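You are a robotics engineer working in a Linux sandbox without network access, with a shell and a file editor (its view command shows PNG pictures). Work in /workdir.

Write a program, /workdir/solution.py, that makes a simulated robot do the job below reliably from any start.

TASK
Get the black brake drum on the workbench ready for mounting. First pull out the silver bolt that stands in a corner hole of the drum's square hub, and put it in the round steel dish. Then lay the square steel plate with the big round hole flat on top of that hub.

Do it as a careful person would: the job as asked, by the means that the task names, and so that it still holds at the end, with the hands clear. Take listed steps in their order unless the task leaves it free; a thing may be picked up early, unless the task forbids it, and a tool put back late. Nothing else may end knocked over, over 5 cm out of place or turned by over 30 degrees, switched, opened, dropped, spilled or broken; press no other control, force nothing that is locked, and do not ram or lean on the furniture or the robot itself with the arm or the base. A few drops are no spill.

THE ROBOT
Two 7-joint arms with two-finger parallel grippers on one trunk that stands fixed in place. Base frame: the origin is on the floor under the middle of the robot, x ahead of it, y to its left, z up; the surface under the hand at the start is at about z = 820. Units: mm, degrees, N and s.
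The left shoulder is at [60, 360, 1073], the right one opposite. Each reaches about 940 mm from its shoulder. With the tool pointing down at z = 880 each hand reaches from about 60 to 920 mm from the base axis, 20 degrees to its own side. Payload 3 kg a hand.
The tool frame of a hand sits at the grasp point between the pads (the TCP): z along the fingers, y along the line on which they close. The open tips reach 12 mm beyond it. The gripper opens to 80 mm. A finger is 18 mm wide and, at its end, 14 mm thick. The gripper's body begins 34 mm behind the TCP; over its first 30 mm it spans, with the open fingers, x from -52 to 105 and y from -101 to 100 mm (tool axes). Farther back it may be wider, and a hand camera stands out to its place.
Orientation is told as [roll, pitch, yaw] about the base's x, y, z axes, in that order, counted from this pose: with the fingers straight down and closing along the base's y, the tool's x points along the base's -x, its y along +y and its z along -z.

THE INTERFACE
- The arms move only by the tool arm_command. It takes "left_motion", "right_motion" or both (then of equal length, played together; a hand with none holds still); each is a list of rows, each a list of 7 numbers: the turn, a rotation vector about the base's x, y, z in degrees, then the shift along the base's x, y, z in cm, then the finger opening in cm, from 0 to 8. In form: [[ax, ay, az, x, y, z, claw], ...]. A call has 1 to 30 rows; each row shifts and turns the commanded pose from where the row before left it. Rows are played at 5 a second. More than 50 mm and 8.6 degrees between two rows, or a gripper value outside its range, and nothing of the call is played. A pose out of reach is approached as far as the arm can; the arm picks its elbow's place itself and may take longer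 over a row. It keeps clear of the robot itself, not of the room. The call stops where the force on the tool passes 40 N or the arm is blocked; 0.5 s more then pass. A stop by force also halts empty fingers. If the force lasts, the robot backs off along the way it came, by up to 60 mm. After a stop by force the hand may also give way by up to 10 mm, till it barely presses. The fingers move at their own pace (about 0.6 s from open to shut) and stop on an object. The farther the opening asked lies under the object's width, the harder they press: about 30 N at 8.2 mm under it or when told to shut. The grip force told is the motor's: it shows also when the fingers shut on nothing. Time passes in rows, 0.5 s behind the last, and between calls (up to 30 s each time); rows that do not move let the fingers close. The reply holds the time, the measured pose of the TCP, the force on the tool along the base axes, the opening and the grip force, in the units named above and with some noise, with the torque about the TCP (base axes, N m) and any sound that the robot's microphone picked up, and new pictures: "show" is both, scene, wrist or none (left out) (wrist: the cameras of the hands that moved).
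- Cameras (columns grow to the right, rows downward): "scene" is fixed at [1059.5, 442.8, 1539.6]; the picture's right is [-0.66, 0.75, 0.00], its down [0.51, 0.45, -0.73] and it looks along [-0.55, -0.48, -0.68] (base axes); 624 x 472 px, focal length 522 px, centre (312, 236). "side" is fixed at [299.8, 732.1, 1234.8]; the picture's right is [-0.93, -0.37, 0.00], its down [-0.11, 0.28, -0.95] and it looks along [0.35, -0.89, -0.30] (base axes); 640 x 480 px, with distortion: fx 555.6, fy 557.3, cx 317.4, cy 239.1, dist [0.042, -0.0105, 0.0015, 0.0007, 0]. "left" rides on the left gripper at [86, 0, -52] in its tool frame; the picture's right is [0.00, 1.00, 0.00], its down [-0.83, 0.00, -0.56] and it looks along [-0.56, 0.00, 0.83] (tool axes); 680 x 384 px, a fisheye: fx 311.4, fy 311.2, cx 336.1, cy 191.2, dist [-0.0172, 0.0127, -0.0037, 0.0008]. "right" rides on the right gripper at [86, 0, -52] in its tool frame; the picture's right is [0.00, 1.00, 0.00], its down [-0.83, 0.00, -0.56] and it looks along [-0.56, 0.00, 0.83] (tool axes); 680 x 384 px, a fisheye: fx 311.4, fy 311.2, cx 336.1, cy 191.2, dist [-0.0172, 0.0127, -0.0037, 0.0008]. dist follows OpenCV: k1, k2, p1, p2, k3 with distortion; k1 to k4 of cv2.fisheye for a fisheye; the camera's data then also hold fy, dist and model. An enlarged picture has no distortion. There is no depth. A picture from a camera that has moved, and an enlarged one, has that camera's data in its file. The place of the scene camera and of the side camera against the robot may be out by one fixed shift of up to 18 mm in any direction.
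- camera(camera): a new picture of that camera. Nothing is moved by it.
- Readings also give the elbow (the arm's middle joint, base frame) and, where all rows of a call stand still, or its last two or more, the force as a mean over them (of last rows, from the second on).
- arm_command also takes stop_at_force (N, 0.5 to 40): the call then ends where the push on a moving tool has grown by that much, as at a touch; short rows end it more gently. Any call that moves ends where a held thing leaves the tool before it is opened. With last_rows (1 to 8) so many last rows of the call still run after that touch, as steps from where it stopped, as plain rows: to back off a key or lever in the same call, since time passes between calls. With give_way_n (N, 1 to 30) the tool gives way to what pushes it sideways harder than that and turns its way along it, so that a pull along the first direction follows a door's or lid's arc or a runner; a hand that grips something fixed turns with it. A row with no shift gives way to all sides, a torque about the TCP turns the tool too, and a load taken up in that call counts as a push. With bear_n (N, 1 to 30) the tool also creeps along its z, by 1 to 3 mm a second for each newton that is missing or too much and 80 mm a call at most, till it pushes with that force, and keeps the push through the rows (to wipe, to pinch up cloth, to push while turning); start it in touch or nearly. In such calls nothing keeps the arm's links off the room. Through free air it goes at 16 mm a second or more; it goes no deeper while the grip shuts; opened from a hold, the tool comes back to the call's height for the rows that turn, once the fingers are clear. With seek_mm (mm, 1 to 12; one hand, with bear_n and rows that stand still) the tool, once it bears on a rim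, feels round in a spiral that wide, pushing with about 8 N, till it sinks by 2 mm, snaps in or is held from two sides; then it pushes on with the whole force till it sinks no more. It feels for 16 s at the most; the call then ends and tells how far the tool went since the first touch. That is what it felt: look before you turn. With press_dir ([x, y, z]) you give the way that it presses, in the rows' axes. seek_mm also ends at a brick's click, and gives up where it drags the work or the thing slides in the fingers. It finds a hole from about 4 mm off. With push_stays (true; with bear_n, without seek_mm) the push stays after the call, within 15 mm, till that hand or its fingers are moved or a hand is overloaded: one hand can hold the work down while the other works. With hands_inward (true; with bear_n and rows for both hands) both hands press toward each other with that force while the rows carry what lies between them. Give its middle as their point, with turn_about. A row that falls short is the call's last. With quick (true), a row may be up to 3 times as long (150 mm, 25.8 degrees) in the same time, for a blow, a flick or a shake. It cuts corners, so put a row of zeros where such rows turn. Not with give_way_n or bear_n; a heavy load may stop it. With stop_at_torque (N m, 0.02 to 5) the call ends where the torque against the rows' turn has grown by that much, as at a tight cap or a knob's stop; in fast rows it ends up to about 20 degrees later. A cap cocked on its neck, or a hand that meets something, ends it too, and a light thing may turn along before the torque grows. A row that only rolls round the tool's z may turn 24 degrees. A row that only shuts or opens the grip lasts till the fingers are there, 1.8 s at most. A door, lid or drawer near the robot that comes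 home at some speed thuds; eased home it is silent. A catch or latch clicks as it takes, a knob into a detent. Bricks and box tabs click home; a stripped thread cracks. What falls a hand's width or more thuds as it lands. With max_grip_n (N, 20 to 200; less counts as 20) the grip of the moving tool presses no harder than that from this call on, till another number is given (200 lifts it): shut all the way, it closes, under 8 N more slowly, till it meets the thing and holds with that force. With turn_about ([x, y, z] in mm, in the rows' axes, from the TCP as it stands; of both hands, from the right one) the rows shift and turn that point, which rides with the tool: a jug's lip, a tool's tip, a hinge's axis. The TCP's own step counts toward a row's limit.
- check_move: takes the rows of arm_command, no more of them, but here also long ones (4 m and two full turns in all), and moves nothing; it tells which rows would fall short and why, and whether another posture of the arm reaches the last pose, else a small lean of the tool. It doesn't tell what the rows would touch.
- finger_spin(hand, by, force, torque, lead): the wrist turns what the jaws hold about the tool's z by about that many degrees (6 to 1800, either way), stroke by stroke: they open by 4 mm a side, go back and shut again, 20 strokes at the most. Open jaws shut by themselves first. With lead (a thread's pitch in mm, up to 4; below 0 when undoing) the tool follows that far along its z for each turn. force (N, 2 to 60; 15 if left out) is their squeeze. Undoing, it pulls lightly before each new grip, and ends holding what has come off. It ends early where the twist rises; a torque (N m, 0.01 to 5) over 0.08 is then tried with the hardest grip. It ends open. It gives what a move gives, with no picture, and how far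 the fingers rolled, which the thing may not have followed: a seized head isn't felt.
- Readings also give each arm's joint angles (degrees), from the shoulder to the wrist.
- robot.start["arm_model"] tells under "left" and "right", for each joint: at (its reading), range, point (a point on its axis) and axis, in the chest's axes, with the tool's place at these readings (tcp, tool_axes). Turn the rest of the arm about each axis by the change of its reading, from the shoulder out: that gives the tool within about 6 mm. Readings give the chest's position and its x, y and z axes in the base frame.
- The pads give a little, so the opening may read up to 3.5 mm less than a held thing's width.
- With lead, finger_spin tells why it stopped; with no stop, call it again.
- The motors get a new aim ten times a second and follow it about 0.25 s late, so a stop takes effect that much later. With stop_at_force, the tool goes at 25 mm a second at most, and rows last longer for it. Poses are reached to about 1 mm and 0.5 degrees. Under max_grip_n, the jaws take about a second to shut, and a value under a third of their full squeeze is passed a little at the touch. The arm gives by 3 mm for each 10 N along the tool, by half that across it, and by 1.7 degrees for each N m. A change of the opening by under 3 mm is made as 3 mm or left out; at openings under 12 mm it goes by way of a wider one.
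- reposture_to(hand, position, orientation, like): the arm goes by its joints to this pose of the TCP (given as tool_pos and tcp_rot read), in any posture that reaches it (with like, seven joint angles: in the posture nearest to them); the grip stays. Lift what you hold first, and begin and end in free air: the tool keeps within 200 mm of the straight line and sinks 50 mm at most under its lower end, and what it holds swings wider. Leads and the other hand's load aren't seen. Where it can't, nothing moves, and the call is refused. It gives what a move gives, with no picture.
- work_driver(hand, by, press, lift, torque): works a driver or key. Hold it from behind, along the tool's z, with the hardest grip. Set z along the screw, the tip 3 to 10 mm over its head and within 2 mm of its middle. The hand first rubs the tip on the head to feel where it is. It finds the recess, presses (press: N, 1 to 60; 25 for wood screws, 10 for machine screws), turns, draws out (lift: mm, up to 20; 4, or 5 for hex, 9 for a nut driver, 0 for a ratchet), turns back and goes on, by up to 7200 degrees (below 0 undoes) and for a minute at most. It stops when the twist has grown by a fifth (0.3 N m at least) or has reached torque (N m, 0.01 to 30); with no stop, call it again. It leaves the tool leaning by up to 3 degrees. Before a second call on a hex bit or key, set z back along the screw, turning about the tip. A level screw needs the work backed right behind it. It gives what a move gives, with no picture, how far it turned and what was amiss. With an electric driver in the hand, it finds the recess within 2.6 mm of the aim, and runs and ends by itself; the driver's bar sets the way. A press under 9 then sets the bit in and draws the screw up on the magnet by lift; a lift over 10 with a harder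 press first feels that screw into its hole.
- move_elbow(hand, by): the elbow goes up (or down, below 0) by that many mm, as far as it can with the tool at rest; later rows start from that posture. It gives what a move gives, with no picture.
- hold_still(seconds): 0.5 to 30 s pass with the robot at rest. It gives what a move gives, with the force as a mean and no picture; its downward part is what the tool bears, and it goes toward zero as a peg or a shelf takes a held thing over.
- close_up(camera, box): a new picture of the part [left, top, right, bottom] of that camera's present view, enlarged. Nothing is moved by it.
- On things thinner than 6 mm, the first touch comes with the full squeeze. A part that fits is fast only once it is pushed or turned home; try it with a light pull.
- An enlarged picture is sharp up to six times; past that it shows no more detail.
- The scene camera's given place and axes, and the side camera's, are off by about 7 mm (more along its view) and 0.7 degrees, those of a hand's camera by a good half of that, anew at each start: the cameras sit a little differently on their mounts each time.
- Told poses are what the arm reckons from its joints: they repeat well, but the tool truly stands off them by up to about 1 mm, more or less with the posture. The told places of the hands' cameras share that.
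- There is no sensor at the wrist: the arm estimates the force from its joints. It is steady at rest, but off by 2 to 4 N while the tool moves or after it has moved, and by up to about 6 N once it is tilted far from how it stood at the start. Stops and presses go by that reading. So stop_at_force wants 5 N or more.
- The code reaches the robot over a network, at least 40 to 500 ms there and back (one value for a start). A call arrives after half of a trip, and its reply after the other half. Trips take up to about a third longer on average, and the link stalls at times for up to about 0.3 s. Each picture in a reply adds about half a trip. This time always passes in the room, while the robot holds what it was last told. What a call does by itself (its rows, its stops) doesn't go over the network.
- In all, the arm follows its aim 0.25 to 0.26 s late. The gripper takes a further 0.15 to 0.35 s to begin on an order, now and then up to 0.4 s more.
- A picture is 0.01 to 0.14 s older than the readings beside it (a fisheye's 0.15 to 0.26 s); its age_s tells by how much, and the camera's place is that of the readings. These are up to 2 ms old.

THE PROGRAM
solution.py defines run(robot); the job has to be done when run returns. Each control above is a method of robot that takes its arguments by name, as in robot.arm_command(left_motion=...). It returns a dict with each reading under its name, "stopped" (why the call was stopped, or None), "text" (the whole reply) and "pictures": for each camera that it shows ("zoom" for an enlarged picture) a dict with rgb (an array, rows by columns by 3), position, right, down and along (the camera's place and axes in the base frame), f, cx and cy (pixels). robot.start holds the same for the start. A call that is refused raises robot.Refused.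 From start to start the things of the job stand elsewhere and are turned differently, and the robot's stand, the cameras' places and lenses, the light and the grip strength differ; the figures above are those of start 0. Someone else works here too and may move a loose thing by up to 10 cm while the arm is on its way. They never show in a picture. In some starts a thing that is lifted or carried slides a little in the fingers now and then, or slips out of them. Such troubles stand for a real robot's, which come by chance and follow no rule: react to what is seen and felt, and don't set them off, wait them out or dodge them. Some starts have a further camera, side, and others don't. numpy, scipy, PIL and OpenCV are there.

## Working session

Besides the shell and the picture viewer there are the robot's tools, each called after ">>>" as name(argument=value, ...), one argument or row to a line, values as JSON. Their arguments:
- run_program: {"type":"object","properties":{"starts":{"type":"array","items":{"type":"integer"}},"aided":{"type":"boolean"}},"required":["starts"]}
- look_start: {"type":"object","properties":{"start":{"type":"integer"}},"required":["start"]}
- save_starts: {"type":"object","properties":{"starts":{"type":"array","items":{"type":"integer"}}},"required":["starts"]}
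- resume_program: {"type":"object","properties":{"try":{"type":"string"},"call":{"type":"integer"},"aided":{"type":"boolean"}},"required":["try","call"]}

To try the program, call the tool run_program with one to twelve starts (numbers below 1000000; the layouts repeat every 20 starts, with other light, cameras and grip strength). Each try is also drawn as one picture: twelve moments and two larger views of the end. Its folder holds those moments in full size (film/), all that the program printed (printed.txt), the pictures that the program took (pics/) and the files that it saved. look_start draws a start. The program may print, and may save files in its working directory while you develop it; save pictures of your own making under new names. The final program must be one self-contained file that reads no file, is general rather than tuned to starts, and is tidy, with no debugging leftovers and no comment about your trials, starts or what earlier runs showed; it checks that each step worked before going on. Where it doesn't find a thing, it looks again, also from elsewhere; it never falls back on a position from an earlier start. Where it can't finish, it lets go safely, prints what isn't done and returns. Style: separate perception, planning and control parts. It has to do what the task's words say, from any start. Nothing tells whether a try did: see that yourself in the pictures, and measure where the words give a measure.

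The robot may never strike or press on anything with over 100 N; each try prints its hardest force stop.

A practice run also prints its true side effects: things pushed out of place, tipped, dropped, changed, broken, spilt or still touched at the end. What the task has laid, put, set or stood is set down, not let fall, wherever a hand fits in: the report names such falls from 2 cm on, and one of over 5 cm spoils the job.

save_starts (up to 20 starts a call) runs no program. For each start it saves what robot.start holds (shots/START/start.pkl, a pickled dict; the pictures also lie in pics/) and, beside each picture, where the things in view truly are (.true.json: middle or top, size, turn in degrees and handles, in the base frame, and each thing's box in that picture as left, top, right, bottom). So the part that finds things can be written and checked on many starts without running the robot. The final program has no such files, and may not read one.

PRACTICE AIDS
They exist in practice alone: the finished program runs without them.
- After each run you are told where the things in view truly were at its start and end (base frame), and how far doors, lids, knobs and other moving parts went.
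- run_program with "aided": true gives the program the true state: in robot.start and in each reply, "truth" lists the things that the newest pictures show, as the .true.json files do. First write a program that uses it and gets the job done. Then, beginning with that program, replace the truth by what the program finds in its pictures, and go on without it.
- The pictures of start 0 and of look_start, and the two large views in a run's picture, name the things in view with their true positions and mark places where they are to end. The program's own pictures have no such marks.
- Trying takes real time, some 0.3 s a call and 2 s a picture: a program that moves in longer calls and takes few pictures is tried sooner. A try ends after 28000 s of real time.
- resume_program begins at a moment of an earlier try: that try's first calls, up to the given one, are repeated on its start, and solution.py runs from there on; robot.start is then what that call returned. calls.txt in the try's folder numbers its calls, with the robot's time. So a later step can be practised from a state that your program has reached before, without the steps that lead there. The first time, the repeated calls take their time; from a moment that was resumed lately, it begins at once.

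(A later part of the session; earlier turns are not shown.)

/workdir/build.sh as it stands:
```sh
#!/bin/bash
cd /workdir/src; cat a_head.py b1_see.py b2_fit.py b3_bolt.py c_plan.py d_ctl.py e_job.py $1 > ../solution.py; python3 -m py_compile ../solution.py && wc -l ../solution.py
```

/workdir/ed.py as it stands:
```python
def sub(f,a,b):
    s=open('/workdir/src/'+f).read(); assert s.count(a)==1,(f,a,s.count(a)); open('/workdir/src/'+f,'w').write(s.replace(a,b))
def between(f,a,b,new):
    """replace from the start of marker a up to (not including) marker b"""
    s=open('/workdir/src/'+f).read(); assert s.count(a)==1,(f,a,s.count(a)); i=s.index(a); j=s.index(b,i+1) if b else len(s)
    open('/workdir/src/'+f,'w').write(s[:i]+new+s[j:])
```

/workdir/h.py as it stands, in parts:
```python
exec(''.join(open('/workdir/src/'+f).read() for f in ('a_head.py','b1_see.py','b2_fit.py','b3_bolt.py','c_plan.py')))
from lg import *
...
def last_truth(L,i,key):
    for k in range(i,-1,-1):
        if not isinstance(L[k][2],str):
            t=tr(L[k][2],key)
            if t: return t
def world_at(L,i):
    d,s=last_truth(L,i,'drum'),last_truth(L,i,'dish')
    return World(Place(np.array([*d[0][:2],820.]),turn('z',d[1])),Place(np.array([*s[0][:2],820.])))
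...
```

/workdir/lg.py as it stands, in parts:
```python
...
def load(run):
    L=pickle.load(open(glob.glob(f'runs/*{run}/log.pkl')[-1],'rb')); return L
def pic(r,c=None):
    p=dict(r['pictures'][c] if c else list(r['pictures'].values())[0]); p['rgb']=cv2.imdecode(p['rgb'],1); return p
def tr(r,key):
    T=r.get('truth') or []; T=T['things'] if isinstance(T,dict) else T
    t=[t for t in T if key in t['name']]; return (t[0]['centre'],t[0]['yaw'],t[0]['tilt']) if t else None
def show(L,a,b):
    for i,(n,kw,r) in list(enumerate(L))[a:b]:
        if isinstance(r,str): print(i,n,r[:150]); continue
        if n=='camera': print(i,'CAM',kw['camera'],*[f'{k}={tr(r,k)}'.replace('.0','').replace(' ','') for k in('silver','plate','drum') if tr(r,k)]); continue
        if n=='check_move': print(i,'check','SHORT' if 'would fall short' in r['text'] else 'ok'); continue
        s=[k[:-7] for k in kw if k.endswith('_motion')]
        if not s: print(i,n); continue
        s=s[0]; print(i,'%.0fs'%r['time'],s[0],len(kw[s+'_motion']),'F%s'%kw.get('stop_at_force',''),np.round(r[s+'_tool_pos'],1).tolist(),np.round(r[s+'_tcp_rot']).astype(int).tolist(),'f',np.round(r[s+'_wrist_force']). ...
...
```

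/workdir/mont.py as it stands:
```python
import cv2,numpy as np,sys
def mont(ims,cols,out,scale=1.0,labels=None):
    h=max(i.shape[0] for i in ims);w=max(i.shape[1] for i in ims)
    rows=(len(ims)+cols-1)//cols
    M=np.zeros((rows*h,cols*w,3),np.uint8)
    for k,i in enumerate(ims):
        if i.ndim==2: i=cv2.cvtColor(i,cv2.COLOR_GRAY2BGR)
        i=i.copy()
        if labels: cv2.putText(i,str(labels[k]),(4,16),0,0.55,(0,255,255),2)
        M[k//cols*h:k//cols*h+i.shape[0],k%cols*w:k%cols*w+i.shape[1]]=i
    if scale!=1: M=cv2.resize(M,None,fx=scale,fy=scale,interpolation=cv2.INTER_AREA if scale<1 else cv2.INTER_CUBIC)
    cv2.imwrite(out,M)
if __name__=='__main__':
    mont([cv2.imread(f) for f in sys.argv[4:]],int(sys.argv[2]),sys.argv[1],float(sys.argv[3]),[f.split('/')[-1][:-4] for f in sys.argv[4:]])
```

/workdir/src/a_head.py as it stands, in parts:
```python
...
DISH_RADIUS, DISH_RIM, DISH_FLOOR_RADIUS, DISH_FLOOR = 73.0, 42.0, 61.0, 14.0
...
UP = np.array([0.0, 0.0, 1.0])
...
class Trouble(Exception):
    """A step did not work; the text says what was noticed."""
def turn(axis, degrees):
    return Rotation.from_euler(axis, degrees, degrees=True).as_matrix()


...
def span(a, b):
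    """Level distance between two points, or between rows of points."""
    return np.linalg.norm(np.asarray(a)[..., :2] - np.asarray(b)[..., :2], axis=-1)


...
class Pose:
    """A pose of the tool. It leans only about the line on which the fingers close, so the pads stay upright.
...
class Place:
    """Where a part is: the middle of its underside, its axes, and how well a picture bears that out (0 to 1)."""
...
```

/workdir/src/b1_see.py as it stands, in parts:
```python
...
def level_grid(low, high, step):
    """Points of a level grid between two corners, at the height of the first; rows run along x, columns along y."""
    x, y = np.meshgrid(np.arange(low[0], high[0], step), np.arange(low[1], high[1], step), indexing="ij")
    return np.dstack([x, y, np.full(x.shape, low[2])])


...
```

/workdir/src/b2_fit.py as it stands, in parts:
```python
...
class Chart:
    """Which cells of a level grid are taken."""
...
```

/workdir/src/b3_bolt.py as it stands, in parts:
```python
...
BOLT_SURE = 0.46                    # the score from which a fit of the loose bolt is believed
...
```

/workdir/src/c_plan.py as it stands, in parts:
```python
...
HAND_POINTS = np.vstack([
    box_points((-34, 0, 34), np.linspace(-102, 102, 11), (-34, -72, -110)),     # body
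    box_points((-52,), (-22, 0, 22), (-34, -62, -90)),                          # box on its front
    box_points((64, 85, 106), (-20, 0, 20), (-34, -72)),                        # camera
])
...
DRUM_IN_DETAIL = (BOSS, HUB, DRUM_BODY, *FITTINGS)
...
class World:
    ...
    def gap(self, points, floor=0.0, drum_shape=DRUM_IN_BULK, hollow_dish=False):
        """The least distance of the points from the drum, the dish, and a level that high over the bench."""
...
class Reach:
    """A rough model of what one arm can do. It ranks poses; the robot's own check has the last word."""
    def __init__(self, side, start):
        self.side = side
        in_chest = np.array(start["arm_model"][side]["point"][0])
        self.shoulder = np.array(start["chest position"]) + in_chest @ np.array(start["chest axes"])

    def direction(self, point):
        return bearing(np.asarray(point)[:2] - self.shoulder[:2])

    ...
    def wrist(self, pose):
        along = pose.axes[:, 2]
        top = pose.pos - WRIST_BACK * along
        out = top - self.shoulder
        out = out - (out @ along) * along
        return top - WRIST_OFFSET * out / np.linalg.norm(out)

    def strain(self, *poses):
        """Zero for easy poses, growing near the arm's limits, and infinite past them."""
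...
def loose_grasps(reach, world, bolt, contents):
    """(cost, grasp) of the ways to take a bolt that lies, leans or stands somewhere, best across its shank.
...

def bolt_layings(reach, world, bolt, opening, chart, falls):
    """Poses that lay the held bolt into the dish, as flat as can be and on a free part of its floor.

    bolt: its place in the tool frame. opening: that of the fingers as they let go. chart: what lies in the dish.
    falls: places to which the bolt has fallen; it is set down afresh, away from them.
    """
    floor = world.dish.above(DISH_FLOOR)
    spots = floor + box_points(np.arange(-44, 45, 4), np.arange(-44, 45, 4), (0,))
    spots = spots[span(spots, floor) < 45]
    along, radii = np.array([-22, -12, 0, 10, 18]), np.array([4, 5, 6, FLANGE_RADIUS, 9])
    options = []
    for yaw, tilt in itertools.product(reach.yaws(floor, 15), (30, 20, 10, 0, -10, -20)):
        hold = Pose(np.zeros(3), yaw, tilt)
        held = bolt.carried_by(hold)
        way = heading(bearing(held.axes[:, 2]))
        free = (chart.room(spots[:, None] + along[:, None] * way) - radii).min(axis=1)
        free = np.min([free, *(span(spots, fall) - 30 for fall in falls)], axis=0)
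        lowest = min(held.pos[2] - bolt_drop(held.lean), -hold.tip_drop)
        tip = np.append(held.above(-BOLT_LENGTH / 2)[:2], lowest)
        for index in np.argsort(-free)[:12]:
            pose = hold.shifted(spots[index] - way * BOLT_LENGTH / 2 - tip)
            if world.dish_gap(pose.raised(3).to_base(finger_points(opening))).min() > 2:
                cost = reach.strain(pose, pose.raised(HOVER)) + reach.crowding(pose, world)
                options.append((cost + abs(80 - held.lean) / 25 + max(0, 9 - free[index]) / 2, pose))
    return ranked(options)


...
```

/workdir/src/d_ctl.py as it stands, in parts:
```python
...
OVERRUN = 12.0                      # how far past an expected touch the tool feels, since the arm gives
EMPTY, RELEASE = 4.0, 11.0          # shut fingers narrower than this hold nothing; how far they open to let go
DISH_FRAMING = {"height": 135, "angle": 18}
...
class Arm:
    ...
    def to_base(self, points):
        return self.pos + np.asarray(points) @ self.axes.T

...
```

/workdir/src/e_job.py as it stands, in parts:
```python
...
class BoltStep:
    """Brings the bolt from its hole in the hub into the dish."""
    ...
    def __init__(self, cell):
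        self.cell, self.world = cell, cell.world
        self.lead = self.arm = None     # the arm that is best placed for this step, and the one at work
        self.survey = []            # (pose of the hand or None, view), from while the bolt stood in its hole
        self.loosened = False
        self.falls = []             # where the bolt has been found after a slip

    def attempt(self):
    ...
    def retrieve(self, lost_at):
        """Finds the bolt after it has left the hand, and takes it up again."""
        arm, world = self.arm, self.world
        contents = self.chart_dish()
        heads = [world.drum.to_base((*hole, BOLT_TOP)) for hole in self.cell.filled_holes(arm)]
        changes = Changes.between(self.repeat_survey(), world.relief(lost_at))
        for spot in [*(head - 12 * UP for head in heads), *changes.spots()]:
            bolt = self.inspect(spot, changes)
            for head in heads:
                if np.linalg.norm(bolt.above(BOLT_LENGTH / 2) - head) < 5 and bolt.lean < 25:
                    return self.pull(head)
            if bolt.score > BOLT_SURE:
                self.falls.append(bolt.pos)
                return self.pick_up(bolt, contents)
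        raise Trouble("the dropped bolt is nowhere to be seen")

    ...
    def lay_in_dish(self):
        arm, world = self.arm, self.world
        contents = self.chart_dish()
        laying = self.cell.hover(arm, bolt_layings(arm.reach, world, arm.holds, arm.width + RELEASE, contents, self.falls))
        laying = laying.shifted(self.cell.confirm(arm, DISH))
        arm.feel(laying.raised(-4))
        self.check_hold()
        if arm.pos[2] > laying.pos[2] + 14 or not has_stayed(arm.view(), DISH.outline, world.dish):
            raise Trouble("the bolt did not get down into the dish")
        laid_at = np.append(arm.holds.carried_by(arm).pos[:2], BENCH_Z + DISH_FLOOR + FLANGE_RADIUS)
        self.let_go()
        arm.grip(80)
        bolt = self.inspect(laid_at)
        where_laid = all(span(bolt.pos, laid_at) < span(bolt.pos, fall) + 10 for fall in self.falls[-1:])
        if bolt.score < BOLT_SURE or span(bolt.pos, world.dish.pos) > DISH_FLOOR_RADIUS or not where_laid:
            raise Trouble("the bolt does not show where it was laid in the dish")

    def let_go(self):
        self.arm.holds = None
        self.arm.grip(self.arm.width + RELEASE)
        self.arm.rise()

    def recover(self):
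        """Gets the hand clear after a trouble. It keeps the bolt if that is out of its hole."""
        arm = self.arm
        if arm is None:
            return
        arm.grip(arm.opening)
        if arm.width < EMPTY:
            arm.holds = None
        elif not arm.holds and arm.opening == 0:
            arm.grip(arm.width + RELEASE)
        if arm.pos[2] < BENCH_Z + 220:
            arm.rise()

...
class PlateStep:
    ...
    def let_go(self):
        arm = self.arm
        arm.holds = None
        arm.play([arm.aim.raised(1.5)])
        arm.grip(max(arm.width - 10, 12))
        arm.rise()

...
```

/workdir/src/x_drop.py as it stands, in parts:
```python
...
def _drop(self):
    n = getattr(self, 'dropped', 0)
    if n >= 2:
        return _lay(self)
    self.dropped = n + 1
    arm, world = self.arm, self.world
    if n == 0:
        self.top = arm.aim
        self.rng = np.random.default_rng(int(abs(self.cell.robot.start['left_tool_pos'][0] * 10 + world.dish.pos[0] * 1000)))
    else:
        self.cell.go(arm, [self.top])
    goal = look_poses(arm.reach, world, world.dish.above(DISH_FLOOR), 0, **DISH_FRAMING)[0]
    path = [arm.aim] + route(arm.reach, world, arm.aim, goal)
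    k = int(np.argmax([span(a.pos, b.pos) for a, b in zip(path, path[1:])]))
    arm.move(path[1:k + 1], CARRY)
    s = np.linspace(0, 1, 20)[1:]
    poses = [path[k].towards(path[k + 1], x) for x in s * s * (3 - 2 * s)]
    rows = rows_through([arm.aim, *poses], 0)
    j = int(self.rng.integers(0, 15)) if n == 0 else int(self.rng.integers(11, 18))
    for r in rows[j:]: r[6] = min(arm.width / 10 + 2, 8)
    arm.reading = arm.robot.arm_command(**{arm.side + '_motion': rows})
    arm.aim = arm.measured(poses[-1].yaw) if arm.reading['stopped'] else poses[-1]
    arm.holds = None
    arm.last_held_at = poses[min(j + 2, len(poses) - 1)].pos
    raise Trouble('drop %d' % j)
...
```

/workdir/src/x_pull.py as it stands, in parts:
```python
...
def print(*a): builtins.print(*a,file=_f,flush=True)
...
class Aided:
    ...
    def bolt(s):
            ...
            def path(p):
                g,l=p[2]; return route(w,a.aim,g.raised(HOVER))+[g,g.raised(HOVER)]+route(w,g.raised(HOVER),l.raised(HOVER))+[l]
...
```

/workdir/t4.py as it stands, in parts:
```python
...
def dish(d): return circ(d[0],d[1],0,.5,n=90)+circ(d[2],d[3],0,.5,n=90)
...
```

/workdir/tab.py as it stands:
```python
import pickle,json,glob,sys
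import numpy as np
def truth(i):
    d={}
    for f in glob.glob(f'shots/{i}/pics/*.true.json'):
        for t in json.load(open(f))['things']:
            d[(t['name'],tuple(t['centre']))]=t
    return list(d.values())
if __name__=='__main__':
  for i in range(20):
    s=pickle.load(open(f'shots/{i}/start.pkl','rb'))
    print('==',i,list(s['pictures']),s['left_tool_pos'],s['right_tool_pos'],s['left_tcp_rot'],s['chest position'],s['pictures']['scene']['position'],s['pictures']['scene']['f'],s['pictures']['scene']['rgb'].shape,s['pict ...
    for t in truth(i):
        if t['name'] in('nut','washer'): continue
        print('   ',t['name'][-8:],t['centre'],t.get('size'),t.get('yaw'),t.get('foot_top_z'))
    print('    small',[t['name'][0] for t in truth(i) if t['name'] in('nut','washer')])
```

>>> run_program(
  starts=[0,2,7,3,4,5],
  aided=true,
)

```text
start 0: the program ran to its end; ended at 370 s after 262 calls; force stops 0; side effects: none; picture: runs/022_start0/film.png
truly, at the start (base frame, mm): silver flange bolt middle [743.0, 17.0, 939.0], turned -135.0 degrees; steel parts dish middle [587.0, -180.0, 841.0], turned -91.0 degrees; steel setting plate middle [706.0, 215.0, 825.0], turned -34.0 degrees; right brake drum middle [792.0, 14.0, 888.0], turned -135.0 degrees; nut middle [560.0, -197.0, 838.0], turned -56.0 degrees; washer middle [610.0, -212.0, 835.0], turned -96.0 degrees; nut middle [599.0, -181.0, 838.0], turned -26.0 degrees; nut middle [570.0, -153.0, 838.0], turned -86.0 degrees; washer middle [618.0, -155.0, 835.0], turned -96.0 degrees; crumpled paper ball middle [742.0, -391.0, 846.0], turned -135.0 degrees
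truly, at the end (base frame, mm): silver flange bolt middle [883.0, -146.0, 828.0], turned -90.0 degrees; steel parts dish middle [587.0, -180.0, 841.0], turned -91.0 degrees; steel setting plate middle [706.0, 215.0, 825.0], turned -34.0 degrees; right brake drum middle [792.0, 14.0, 888.0], turned -135.0 degrees
[42 62s] Trouble: drop 7.
[78 110s] spot [ 886 -142  830] r182 l80 s0.63 d7
[78 110s] Trouble: neither hand can get at the dropped bolt.
[114 162s] spot [ 883 -144  830] r182 l80 s0.63 d3
[114 162s] Trouble: neither hand can get at the dropped bolt.
[150 212s] spot [ 885 -142  830] r182 l80 s0.62 d6
[150 212s] Trouble: neither hand can get at the dropped bolt.
[186 261s] spot [ 883 -144  830] r183 l80 s0.57 d2
[186 261s] Trouble: neither hand can get at the dropped bolt.
[222 310s] spot [ 886 -144  830] r182 l80 s0.60 d3
[222 310s] Trouble: neither hand can get at the dropped bolt.
[258 359s] spot [ 885 -144  830] r183 l80 s0.57 d3
[258 359s] Trouble: neither hand can get at the dropped bolt.
[260 363s] Not done: the bolt is not in the dish.
[260 363s] Not done: the plate does not lie flat on the hub.

start 2: the program ran to its end; ended at 473 s after 227 calls; force stops 1, the hardest at 40 N; side effects: drum right bolt1 is still touched; picture: runs/022_start2/film.png
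truly, at the start (base frame, mm): silver flange bolt middle [708.0, -89.0, 939.0], turned -135.0 degrees; steel parts dish middle [504.0, -182.0, 841.0], turned -162.0 degrees; steel setting plate middle [663.0, 197.0, 825.0], turned 66.0 degrees; right brake drum middle [757.0, -92.0, 888.0], turned -135.0 degrees; nut middle [507.0, -193.0, 838.0], turned -97.0 degrees; washer middle [481.0, -214.0, 835.0], turned -167.0 degrees; nut middle [479.0, -162.0, 838.0], turned -127.0 degrees; washer middle [538.0, -203.0, 835.0], turned -167.0 degrees; nut middle [524.0, -157.0, 838.0], turned -157.0 degrees
truly, at the end (base frame, mm): silver flange bolt middle [361.0, 490.0, 1211.0], turned -155.0 degrees; steel parts dish middle [504.0, -180.0, 841.0], turned -163.0 degrees; steel setting plate middle [663.0, 197.0, 825.0], turned 66.0 degrees; right brake drum middle [757.0, -92.0, 888.0], turned -135.0 degrees
[42 76s] Trouble: drop 1.
[81 139s] spot [731 -71 952] r42 l80 s0.68 d15
[89 175s] grasp right t0 o28 dz -1.8 w 7.8
[94 186s] Trouble: drop 13.
[133 247s] spot [ 484 -217  844] r313 l80 s0.72 d13
[145 309s] grasp left t38 o55 dz 3.9 w 1.0
[145 309s] Trouble: the fingers missed the bolt.
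[187 381s] spot [ 485 -212  844] r292 l180 s0.61 d6
[195 408s] grasp right t0 o33 dz -0.9 w 22.3
[224 462s] spot [ 515 -173  844] r248 l170 s0.65 d6

start 7: the program ran to its end; ended at 320 s after 178 calls; force stops 0; side effects: drum right bolt1 was dropped, not set down; silver flange bolt was let fall 12 cm into its place; picture: runs/022_start7/film.png
truly, at the start (base frame, mm): silver flange bolt middle [773.0, -121.0, 939.0], turned 134.0 degrees; steel parts dish middle [406.0, -182.0, 841.0], turned 83.0 degrees; steel setting plate middle [632.0, 107.0, 825.0], turned 38.0 degrees; right brake drum middle [770.0, -170.0, 888.0], turned 135.0 degrees; nut middle [420.0, -211.0, 838.0], turned 88.0 degrees; nut middle [435.0, -168.0, 838.0], turned 118.0 degrees; nut middle [394.0, -180.0, 838.0], turned 148.0 degrees; washer middle [373.0, -204.0, 835.0], turned 78.0 degrees; washer middle [387.0, -148.0, 835.0], turned 78.0 degrees; crumpled paper ball middle [671.0, -532.0, 846.0], turned -135.0 degrees
truly, at the end (base frame, mm): silver flange bolt middle [438.0, -180.0, 846.0], turned -4.0 degrees; steel parts dish middle [406.0, -182.0, 841.0], turned 83.0 degrees; steel setting plate middle [632.0, 107.0, 825.0], turned 38.0 degrees; right brake drum middle [770.0, -170.0, 888.0], turned 135.0 degrees
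[42 66s] Trouble: drop 14.
[81 120s] spot [ 558 -161  830] r220 l80 s0.65 d8
[92 155s] grasp right t12 o39 dz 1.8 w 7.8
[98 168s] Trouble: drop 14.
[137 221s] spot [ 421 -220  844] r357 l90 s0.59 d6
[146 263s] grasp right t0 o28 dz -3.2 w 17.7
[175 309s] spot [ 435 -180  844] r332 l90 s0.62 d3

start 3: the program ran to its end; ended at 347 s after 176 calls; force stops 1, the hardest at 40 N; side effects: drum right bolt1 was dropped, not set down; silver flange bolt was let fall 10 cm into its place; picture: runs/022_start3/film.png
truly, at the start (base frame, mm): silver flange bolt middle [725.0, 99.0, 939.0], turned 41.0 degrees; steel parts dish middle [610.0, -292.0, 841.0], turned 102.0 degrees; steel setting plate middle [892.0, 365.0, 825.0], turned -91.0 degrees; right brake drum middle [676.0, 105.0, 888.0], turned 41.0 degrees; nut middle [633.0, -269.0, 838.0], turned 137.0 degrees; nut middle [598.0, -293.0, 838.0], turned 167.0 degrees; washer middle [581.0, -265.0, 835.0], turned 97.0 degrees; nut middle [633.0, -314.0, 838.0], turned 107.0 degrees; washer middle [586.0, -323.0, 835.0], turned 97.0 degrees; crumpled paper ball middle [742.0, -461.0, 846.0], turned -135.0 degrees
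truly, at the end (base frame, mm): silver flange bolt middle [642.0, -298.0, 842.0], turned -104.0 degrees; steel parts dish middle [610.0, -292.0, 841.0], turned 102.0 degrees; steel setting plate middle [892.0, 365.0, 825.0], turned -91.0 degrees; right brake drum middle [677.0, 105.0, 888.0], turned 41.0 degrees
[42 76s] Trouble: drop 12.
[81 138s] spot [ 650 -150  830] r266 l90 s0.54 d10
[90 173s] grasp right t0 o28 dz -0.8 w 20.7
[97 191s] Trouble: drop 15.
[136 253s] spot [ 599 -307  844] r442 l80 s0.60 d25
[145 292s] grasp right t0 o22 dz 4.4 w 7.7
[173 337s] spot [ 643 -292  844] r404 l80 s0.63 d5

start 4: the program ran to its end; ended at 482 s after 240 calls; force stops 1, the hardest at 40 N; side effects: drum right bolt1 was dropped, not set down; silver flange bolt was let fall 11 cm into its place; picture: runs/022_start4/film.png
truly, at the start (base frame, mm): silver flange bolt middle [710.0, -152.0, 939.0], turned -50.0 degrees; steel parts dish middle [394.0, -18.0, 841.0], turned 133.0 degrees; steel setting plate middle [897.0, 306.0, 825.0], turned -118.0 degrees; right brake drum middle [718.0, -104.0, 888.0], turned -50.0 degrees; crumpled paper ball middle [706.0, -426.0, 846.0], turned -135.0 degrees; nut middle [425.0, -25.0, 838.0], turned 138.0 degrees; washer middle [389.0, -57.0, 835.0], turned 128.0 degrees; nut middle [384.0, -25.0, 838.0], turned -162.0 degrees; nut middle [401.0, 14.0, 838.0], turned 168.0 degrees; washer middle [355.0, -10.0, 835.0], turned 128.0 degrees
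truly, at the end (base frame, mm): silver flange bolt middle [406.0, -5.0, 842.0], turned -55.0 degrees; steel parts dish middle [394.0, -18.0, 841.0], turned 133.0 degrees; steel setting plate middle [897.0, 306.0, 825.0], turned -118.0 degrees; right brake drum middle [718.0, -104.0, 888.0], turned -50.0 degrees
[42 77s] Trouble: drop 9.
[81 140s] spot [534 -29 830] r202 l70 s0.56 d8
[90 175s] grasp right t0 o39 dz -3.1 w 19.2
[92 179s] Trouble: the right arm was stopped (stopped in row 6 (right hand): the held thing left the tool).
[131 244s] spot [517  -5 830] r221 l80 s0.70 d7
[140 281s] grasp right t0 o28 dz 0.4 w 26.6
[147 301s] Trouble: drop 17.
[186 363s] spot [ 315 -126  830] r430 l10 s0.28 d41
[199 389s] spot [391 -24 844] r355 l80 s0.54 d19
[207 418s] grasp right t0 o55 dz -1.6 w 40.9
[237 470s] spot [405  -5 844] r327 l80 s0.71 d1

start 5: the program ran to its end; ended at 339 s after 177 calls; force stops 0; side effects: drum right bolt1 was dropped, not set down; silver flange bolt was let fall 9 cm into its place; picture: runs/022_start5/film.png
truly, at the start (base frame, mm): silver flange bolt middle [711.0, -111.0, 939.0], turned -138.0 degrees; steel parts dish middle [532.0, 21.0, 841.0], turned 123.0 degrees; steel setting plate middle [842.0, 377.0, 825.0], turned 160.0 degrees; right brake drum middle [759.0, -116.0, 888.0], turned -137.0 degrees; washer middle [520.0, -17.0, 835.0], turned 118.0 degrees; nut middle [544.0, 51.0, 838.0], turned 158.0 degrees; washer middle [495.0, 35.0, 835.0], turned 118.0 degrees; nut middle [521.0, 16.0, 838.0], turned -172.0 degrees; nut middle [561.0, 9.0, 838.0], turned 128.0 degrees
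truly, at the end (base frame, mm): silver flange bolt middle [526.0, 44.0, 842.0], turned 20.0 degrees; steel parts dish middle [531.0, 21.0, 841.0], turned 122.0 degrees; steel setting plate middle [842.0, 377.0, 825.0], turned 160.0 degrees; right brake drum middle [759.0, -116.0, 888.0], turned -137.0 degrees
[42 70s] Trouble: drop 7.
[81 127s] spot [566 -71 830] r208 l90 s0.57 d11
[91 166s] grasp right t0 o35 dz 1.7 w 7.6
[97 180s] Trouble: drop 13.
[136 238s] spot [512   0 844] r281 l80 s0.58 d13
[144 278s] grasp right t0 o33 dz 0.1 w 19.6
[174 328s] spot [523  42 844] r283 l80 s0.68 d3
```

```bash
cd /workdir; cat > t29.py <<'E'
from h import *
for run in sorted(glob.glob('runs/01[79]*')+glob.glob('runs/02[12]*')):
    L=load(run[5:]); P=[]
    for i,(n,kw,r) in enumerate(L):
        if n=='camera' and tr(r,'silver'):
            p=np.array(tr(r,'silver')[0]); W=world_at(L,i)
            if p[2]<860 and span(p,W.dish.pos)<70 and (not P or np.linalg.norm(P[-1][1]-p)>4): P.append((i,p))
    if len(P)>1: print(run[5:],[(i,p.astype(int).tolist()) for i,p in P])
E
python3 t29.py; python3 lg.py 022_start2 130 226 30 | grep -v "check ok" | cut -c1-150 | sed -n '1,22p'; python3 - <<'E'
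import sys; sys.path.insert(0,'/workdir')
from lg import *
from mont import mont
L=load('022_start2'); C=[i for i,l in enumerate(L) if l[0]=='camera' and i>125]; print(C)
I=[C[2],C[3],C[4],C[11],C[12],C[15],C[16],C[-3],C[-1]]
mont([pic(L[i][2])['rgb'][...,::-1] for i in I],3,'v/m.png',0.75,I)
E
```

```text
017_start13 [(127, [591, -302, 848]), (133, [587, -300, 842])]
017_start15 [(50, [394, -3, 850]), (56, [393, -2, 843])]
017_start17 [(52, [432, 43, 842]), (102, [421, 53, 842]), (156, [423, 45, 850]), (162, [422, 44, 842])]
017_start18 [(50, [486, 14, 854]), (56, [490, 14, 842])]
017_start20 [(110, [557, -174, 850]), (117, [557, -180, 842])]
017_start32 [(101, [488, -348, 851]), (107, [486, -349, 842])]
019_start14 [(270, [451, 15, 850]), (276, [447, 12, 842])]
019_start16 [(205, [557, -351, 849]), (212, [557, -351, 842])]
019_start2 [(315, [533, -175, 850]), (321, [533, -174, 842])]
019_start6 [(100, [595, 115, 842]), (262, [577, 107, 849]), (268, [573, 103, 843])]
019_start7 [(153, [391, -173, 846]), (337, [392, -171, 842])]
021_start14 [(258, [444, 24, 847]), (264, [443, 22, 842])]
021_start6 [(472, [595, 124, 854]), (585, [519, 104, 847]), (591, [523, 104, 842])]
021_start7 [(153, [432, -148, 842]), (228, [442, -143, 842])]
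022_start3 [(103, [603, -330, 842]), (158, [643, -296, 847]), (164, [642, -298, 842])]
022_start4 [(153, [373, -21, 842]), (221, [407, -5, 843])]
022_start5 [(103, [500, -8, 842]), (157, [527, 44, 842])]
022_start7 [(104, [416, -217, 846]), (159, [438, -180, 846])]
130 CAM right silver=([473,-222,842],66,79) plate=([663,197,825],66,0) drum=([757,-92,888],-135,0)
132 247s r 15 F [464.0, -215.1, 931.5] [0, 0, 178] f [0, 1, -1] w 80.0 
133 CAM right silver=([473,-222,842],66,79) plate=([663,197,825],66,0) drum=([757,-92,888],-135,0)
135 283s r 20 F [402.5, -351.9, 1075.5] [0, 0, 77] f [1, 1, -1] w 80.0 
136 288s r 20 F [341.0, -489.7, 1219.1] [0, 0, -25] f [-1, 0, 0] w 80.0 
139 292s l 16 F [407.6, 137.8, 1068.8] [0, 19, -55] f [0, 1, 0] w 80.0 
140 297s l 16 F [475.4, -214.3, 914.6] [0, 38, -135] f [-1, 0, -2] w 80.0 
141 298s l 1 F [475.6, -214.3, 914.7] [0, 38, -135] f [-1, 0, -2] w 55.0 
142 305s l 28 F6.0 [475.5, -215.0, 862.7] [1, 38, -135] f [-1, 1, 0] w 54.9 stopped in row 28 (left hand): the force on the tool changed by as much as
143 306s l 3 F6.0 [475.6, -215.2, 862.4] [1, 38, -135] f [0, 2, 2] w 54.9 stopped in row 3 (left hand): the force on the tool changed by as much as wa
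144 307s l 1 F [475.1, -214.3, 863.0] [0, 38, -135] f [0, 1, -2] w 55.0 
145 309s l 1 F [475.2, -214.5, 863.3] [0, 38, -135] f [1, -1, -1] w 1.0 
146 310s l 1 F [475.2, -214.5, 863.3] [0, 38, -135] f [1, -1, -1] w 1.0 
147 312s l 7 F [475.1, -214.4, 918.1] [0, 38, -135] f [0, 0, -2] w 1.0 
149 317s l 16 F [408.0, 138.2, 1070.1] [0, 19, -56] f [-1, 0, -2] w 1.0 
150 321s l 16 F [340.1, 491.8, 1221.8] [0, 0, 25] f [-1, 0, -1] w 1.0 
151 322s r 1 F [341.0, -489.4, 1219.3] [0, 0, -25] f [2, -1, -1] w 80.0 
153 326s r 15 F [522.3, -172.5, 965.8] [0, 0, 22] f [1, 1, 0] w 80.0 
154 CAM right silver=([360,489,1211],-158,90) plate=([663,197,825],66,0) drum=([757,-92,888],-135,0)
156 330s r 11 F [756.0, -89.7, 1047.5] [0, 0, 76] f [1, 1, 1] w 80.0 
157 CAM right silver=([360,489,1211],-158,90) plate=([663,197,825],66,0) drum=([757,-92,888],-135,0)
159 336s r 21 F [756.1, -89.7, 1048.3] [0, 0, -34] f [0, 2, 2] w 80.0 
[127, 130, 133, 154, 157, 160, 163, 166, 169, 172, 175, 178, 181, 184, 187, 201, 205, 208, 215, 218, 221, 224]
```

View /workdir/v/m.png

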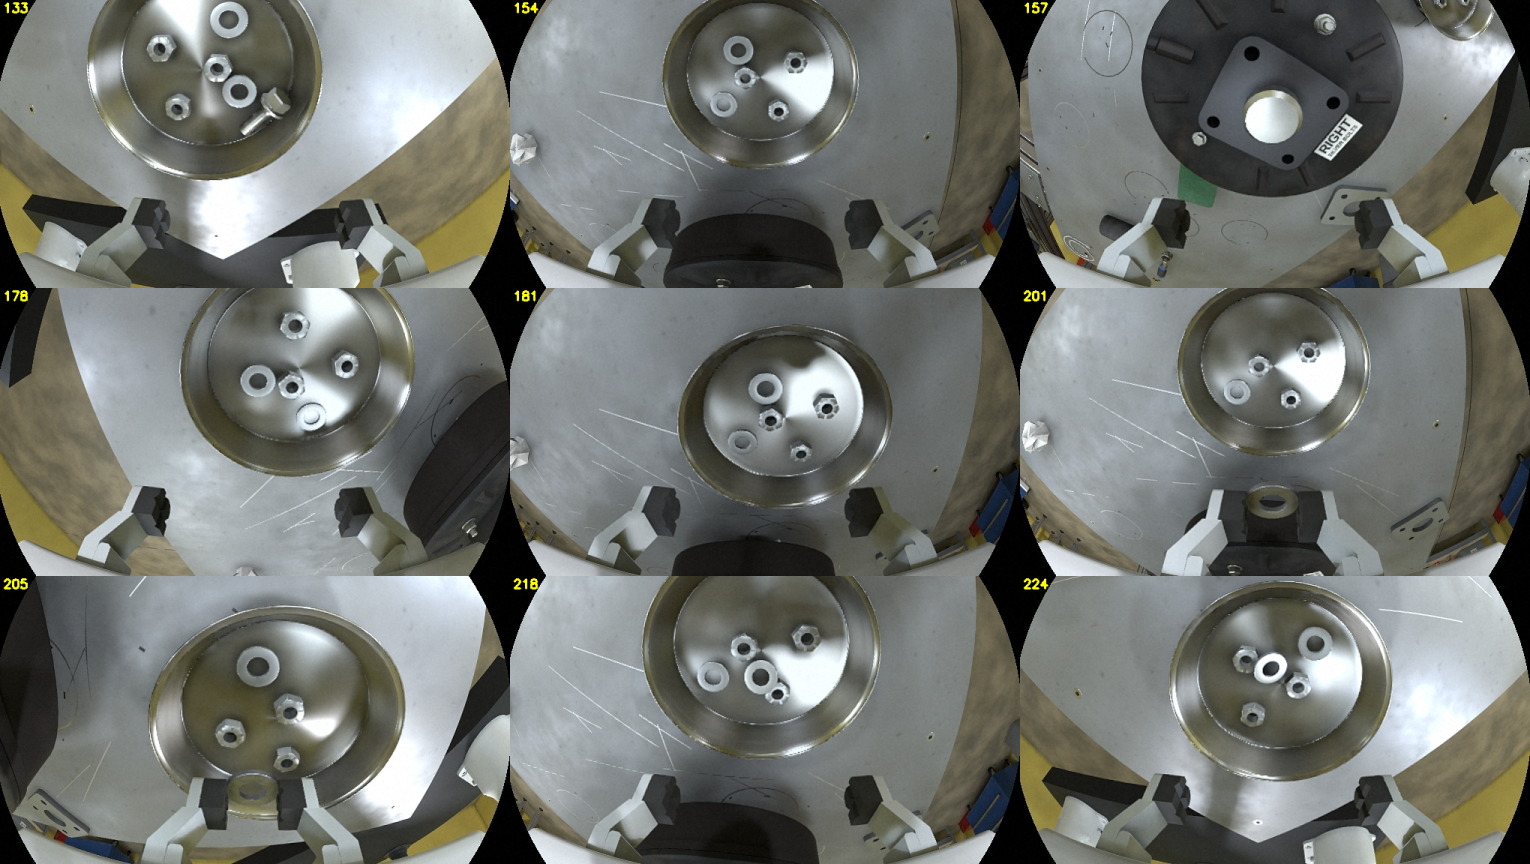

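```bash
cd /workdir; cat > t30.py <<'E'
from h import *
L=load('022_start0'); W=world_at(L,78); show(L,76,82)
b=Place(np.array([883,-146,828.]),turn('yz',[79,-90]))
ch=Chart(level_grid((0,0,0),(10,10),1),np.zeros((10,10),bool))
R=Reach('right',L[0][2]); print(R.shoulder, span(R.shoulder,b.pos), R.direction(b.pos), W.drum.pos)
G=sorted(loose_grasps(R,W,b,ch),key=lambda o:o[0]); print(len(G),[(round(c,1),round(g.yaw),g.tilt,round(g.opening)) for c,g in G[:8]])
for yaw in (15,195,105,-75):
  for tilt in (0,-14,-21,12,25,38):
    p=Pose(b.pos+10*UP,yaw,tilt); print(yaw,tilt,round(np.linalg.norm(R.wrist(p)-R.shoulder)),round(R.strain(p),1),round(W.gap(p.to_base(HAND_POINTS),0,DRUM_IN_DETAIL)),end=' | ')
  print()
ws=[]
for run in glob.glob('runs/01[7-9]*')+glob.glob('runs/02*'):
    for n,kw,r in load(run[5:]):
        if n=='arm_command' and not isinstance(r,str):
            s=[k[:-7] for k in kw if k.endswith('_motion')][0]
            if kw[s+'_motion'][-1][6]==0 and r[s+'_width']<7: ws.append(r[s+'_width'])
print(np.unique(ws,return_counts=True))
E
python3 t30.py
```

```text
76 check ok
77 110s l 1 F [757.0, -127.8, 994.5] [0, -24, -7] f [0, 2, 0] w 80.0 
78 CAM left silver=([883,-146,828],-90,79) plate=([706,215,825],-34,0) drum=([792,14,888],-135,0)
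79 116s l 1 F [756.9, -127.9, 994.3] [0, -24, -7] f [-1, 2, -1] w 80.0 
80 118s l 7 F [756.5, -128.1, 1049.6] [0, -24, -7] f [0, 0, -1] w 80.0 
81 119s l 1 F [756.5, -128.0, 1049.4] [0, -24, -7] f [0, 0, -1] w 80.0 
[  60.1 -359.9 1073. ] 850.2456233348101 14.57069437358311 [792.  14. 820.]
3 [(np.float64(11.4), 60, -21, 80), (np.float64(11.5), 60, -21, 80), (np.float64(11.9), 60, -21, 80)]
15 0 763 inf -46 | 15 -14 717 inf -48 | 15 -21 698 0.6 -48 | 15 12 807 inf -40 | 15 25 858 inf -35 | 15 38 909 inf -32 | 
195 0 763 inf -46 | 195 -14 815 inf -39 | 195 -21 842 inf -36 | 195 12 723 inf -48 | 195 25 688 0.2 -48 | 195 38 666 0.1 -48 | 
105 0 763 inf 4 | 105 -14 765 inf 14 | 105 -21 767 inf 12 | 105 12 764 inf -7 | 105 25 767 inf -20 | 105 38 774 inf -39 | 
-75 0 763 inf -46 | -75 -14 764 inf -52 | -75 -21 766 inf -52 | -75 12 764 inf -25 | -75 25 769 inf -6 | -75 38 776 inf 7 | 
(array([0. , 0.7, 1. , 1.1, 3.1, 4.4, 4.6]), array([531,   3,   5,   3,   7,   4,   5]))
```

```bash
cd /workdir; python3 - <<'E'
from ed import *
sub('d_ctl.py','EMPTY, RELEASE = 4.0, 11.0 ','EMPTY, RELEASE = 0.5, 11.0 ')
sub('e_job.py',"        self.falls = []             # where the bolt has been found after a slip\n","")
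sub('e_job.py',"                self.falls.append(bolt.pos)\n","")
sub('e_job.py',"arm.width + RELEASE, contents, self.falls))","arm.width + RELEASE, contents))")
between('e_job.py',"        where_laid = all(","    def let_go(self):\n        self.arm.holds",'''        if bolt.score < BOLT_SURE or span(bolt.pos, world.dish.pos) > DISH_FLOOR_RADIUS:
            raise Trouble("the bolt does not show where it was laid in the dish")

''')
sub('e_job.py','''        elif not arm.holds and arm.opening == 0:
''','''        if not arm.holds and arm.opening == 0:
''')
sub('c_plan.py','opening, chart, falls):','opening, chart):')
sub('c_plan.py','    falls: places to which the bolt has fallen; it is set down afresh, away from them.\n','')
sub('c_plan.py','        free = np.min([free, *(span(spots, fall) - 30 for fall in falls)], axis=0)\n','')
E
cat > t31.py <<'E'
from h import *
for run in sorted(glob.glob('runs/01[2-7]*')):
    try: L=load(run[5:])
    except Exception: continue
    if not L or len(L[0])!=3: continue
    P=[]
    for i,(n,kw,r) in enumerate(L):
        if n in('camera','start') and tr(r,'plate'):
            p=np.array(tr(r,'plate')[0]); d=last_truth(L,i,'drum')
            if p[2]<830 and d and (not P or span(P[-1][1],p)>10): P.append((i,p,span(p,d[0])))
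    if len(P)>1: print(run[5:],[(i,round(r)) for i,p,r in P],[round(span(a[1],b[1])) for a,b in zip(P,P[1:])])
import tab
print([round(span(*[[t['centre'] for t in tab.truth(i) if k in t['name']][0] for k in('plate','drum')])) for i in range(20)] if isinstance(tab.truth(0),list) else tab.truth(0).keys())
E
python3 t31.py 2>&1 | tail -30
```

```text
012_start8 [(0, 542), (76, 558)] [16]
013_start19 [(0, 448), (74, 376)] [117]
013_start4 [(0, 447), (72, 419)] [78]
014_start10 [(0, 277), (61, 260), (65, 204)] [18, 59]
014_start14 [(0, 612), (163, 871)] [661]
014_start20 [(0, 219), (67, 137)] [82]
014_start5 [(0, 500), (61, 448), (66, 408), (91, 349)] [52, 39, 232]
014_start7 [(0, 309), (63, 334)] [64]
014_start8 [(0, 542), (76, 251)] [423]
017_start13 [(0, 287), (156, 219)] [71]
017_start15 [(0, 497), (89, 318)] [323]
017_start18 [(0, 483), (72, 533), (111, 319)] [59, 562]
017_start20 [(0, 219), (140, 302)] [86]
[219, 520, 304, 338, 447, 500, 306, 309, 542, 450, 277, 381, 510, 287, 612, 497, 431, 377, 483, 448]
```

```bash
cd /workdir; python3 lg.py 014_start20 52 72 | grep -v "check ok" | cut -c1-160; sed -n '55,70p' runs/014_start20/calls.txt | cut -c1-100
cat > src/x_resume.py <<'E'


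import pickle as _p
_S = _p.loads(%r)
_run0 = run
def run(robot):
    robot.start = {**_S, **robot.start, 'pictures': {'scene': 0}}
    BoltStep.attempt = lambda self: None
    _run0(robot)
E
python3 - <<'E'
import pickle
s=pickle.load(open('/workdir/shots/20/start.pkl','rb'))
S={k:s[k] for k in ('arm_model','chest position','chest axes')}
import json
t=open('/workdir/src/x_resume.py').read().replace('_p.loads(%r)',repr(json.loads(json.dumps(S,default=lambda o:o.tolist()))))
open('/workdir/src/x_resume.py','w').write(t)
E
./build.sh "x_resume.py x_dev.py"
```

```text
52 CAM left silver=([559,-174,842],51,79) plate=([706,215,825],-34,0) drum=([792,14,888],-135,0)
54 103s l 16 F [773.6, 51.3, 1052.6] [0, -12, -65] f [1, 1, 3] w 80.1 
55 CAM left silver=([559,-174,842],51,79) plate=([706,215,825],-34,0) drum=([792,14,888],-135,0)
57 107s l 11 F [712.0, 202.1, 956.4] [0, 15, -13] f [-1, 0, 1] w 80.1 
58 CAM left silver=([559,-174,842],51,79) plate=([706,215,825],-34,0) drum=([792,14,888],-135,0)
59 109s l 1 F [712.2, 201.9, 956.2] [0, 15, -14] f [-1, 0, 1] w 0.0 
61 113s l 14 F [705.2, 217.0, 911.5] [0, -8, -82] f [-1, 2, 1] w 0.0 
62 114s l 1 F [704.9, 217.2, 891.4] [0, -8, -82] f [-1, 1, 1] w 0.0 
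63 CAM left silver=([559,-174,842],51,79) plate=([706,215,825],-34,0) drum=([792,14,888],-135,0)
64 116s l 4 F [704.0, 217.0, 861.5] [0, -8, -82] f [0, 0, 1] w 0.0 
65 120s l 18 F6.0 [704.5, 217.1, 832.4] [0, -8, -82] f [0, 2, 2] w 0.0 stopped in row 17 (left hand): the force on the tool changed by as much as was asked; the
66 121s l 4 F6.0 [704.3, 217.2, 832.4] [0, -8, -83] f [-1, 1, 3] w 0.0 stopped in row 3 (left hand): the force on the tool changed by as much as was asked; the 
67 CAM left silver=([559,-174,842],51,79) plate=([743,142,825],-35,0) drum=([792,14,888],-135,0)
68 124s l 7 F [704.3, 218.0, 887.0] [0, -8, -83] f [0, 0, 0] w 0.0 
70 125s l 1 F [704.1, 217.9, 917.1] [0, -8, -83] f [-1, 1, 1] w 0.0 
71 130s l 21 F [340.7, 490.8, 1222.1] [0, 0, 25] f [1, 0, 2] w 0.0 
55 103.3 s camera
56 103.9 s check_move
57 106.8 s arm_command
58 107.0 s camera
59 109.2 s arm_command
60 109.4 s check_move
61 112.9 s arm_command
62 114.0 s arm_command
63 114.2 s camera
64 116.1 s arm_command
65 120.2 s arm_command
66 121.4 s arm_command
67 121.6 s camera
68 123.9 s arm_command
69 124.1 s check_move
70 125.0 s arm_command
1821 ../solution.py
```

>>> resume_program(
  try="014_start20",
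  call=68,
  aided=true,
)

```text
start 20: the program ran to its end; ended at 263 s after 75 calls; force stops 0; side effects: none; picture: runs/023_start20/film.png
truly, at the start (base frame, mm): silver flange bolt middle [743.0, 17.0, 939.0], turned -135.0 degrees; steel parts dish middle [587.0, -179.0, 841.0], turned -91.0 degrees; steel setting plate middle [706.0, 215.0, 825.0], turned -34.0 degrees; right brake drum middle [792.0, 14.0, 888.0], turned -135.0 degrees; nut middle [560.0, -197.0, 838.0], turned -56.0 degrees; nut middle [599.0, -181.0, 838.0], turned -26.0 degrees; nut middle [570.0, -153.0, 838.0], turned -86.0 degrees; washer middle [610.0, -212.0, 835.0], turned -96.0 degrees; washer middle [618.0, -154.0, 835.0], turned -96.0 degrees
truly, at the end (base frame, mm): silver flange bolt middle [559.0, -174.0, 842.0], turned 51.0 degrees; steel parts dish middle [587.0, -179.0, 841.0], turned -91.0 degrees; steel setting plate middle [791.0, 14.0, 947.0], turned -142.0 degrees; right brake drum middle [792.0, 14.0, 888.0], turned -135.0 degrees
[22 161s] drag left 0
[27 176s] Trouble: the left arm fell short by 8 mm.
[46 208s] mount left 8
[63 240s] tips over boss 1.2 sunk 1.0 w 26.0
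[73 257s] plate on hub 0.96 [-2.6  0.2  1.6] 0.1 -6.5
```

```bash
cd /workdir; python3 lg.py 023_start20 17 36 | cut -c1-200
```

```text
17 CAM left silver=([559,-174,842],51,79) plate=([743,142,825],-35,0) drum=([792,14,888],-135,0)
18 158s l 1 F [744.7, 140.3, 984.4] [0, 0, -73] f [-1, 1, 1] w 0.0 
19 check ok
20 160s l 4 F [737.4, 202.8, 906.7] [0, 0, -78] f [0, 1, 1] w 0.0 
21 161s l 1 F [737.3, 202.8, 896.8] [0, 0, -78] f [0, 0, 0] w 0.0 
22 CAM left silver=([559,-174,842],51,79) plate=([743,142,825],-35,0) drum=([792,14,888],-135,0)
23 164s l 6 F [737.3, 202.7, 857.1] [0, 0, -78] f [0, 1, 1] w 0.0 
24 167s l 14 F6.0 [737.2, 202.4, 842.9] [0, 0, -78] f [-1, 0, 2] w 0.0 stopped in row 11 (left hand): the force on the tool changed by as much as was asked; the commanded pose now l
25 168s l 7 F6.0 [737.2, 202.5, 842.9] [0, 0, -78] f [0, 0, 2] w 0.0 stopped in row 3 (left hand): the force on the tool changed by as much as was asked; the commanded pose now li
26 174s l 26 F [724.3, 279.8, 842.7] [0, 0, -78] f [0, -5, 18] w 0.0 
27 176s l 7 F [722.2, 282.3, 890.3] [0, 0, -78] f [0, 1, 1] w 0.0 
28 178s l 7 F [722.0, 282.8, 945.8] [0, 0, -78] f [-2, 1, 1] w 0.0 
29 check ok
30 183s l 20 F [341.2, 491.4, 1222.6] [0, 0, 25] f [1, 0, 1] w 0.0 
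31 CAM scene silver=([559,-174,842],51,79) plate=([731,220,825],-34,0) drum=([792,14,888],-135,0)
32 187s l 1 F [341.3, 491.2, 1222.6] [0, 0, 25] f [1, 0, 0] w 80.1 
33 check ok
34 192s l 22 F [702.8, -10.6, 1051.5] [0, 0, 14] f [1, -1, 2] w 80.1 
35 CAM left silver=([559,-174,842],51,79) plate=([731,220,825],-34,0) drum=([792,14,888],-135,0)
```

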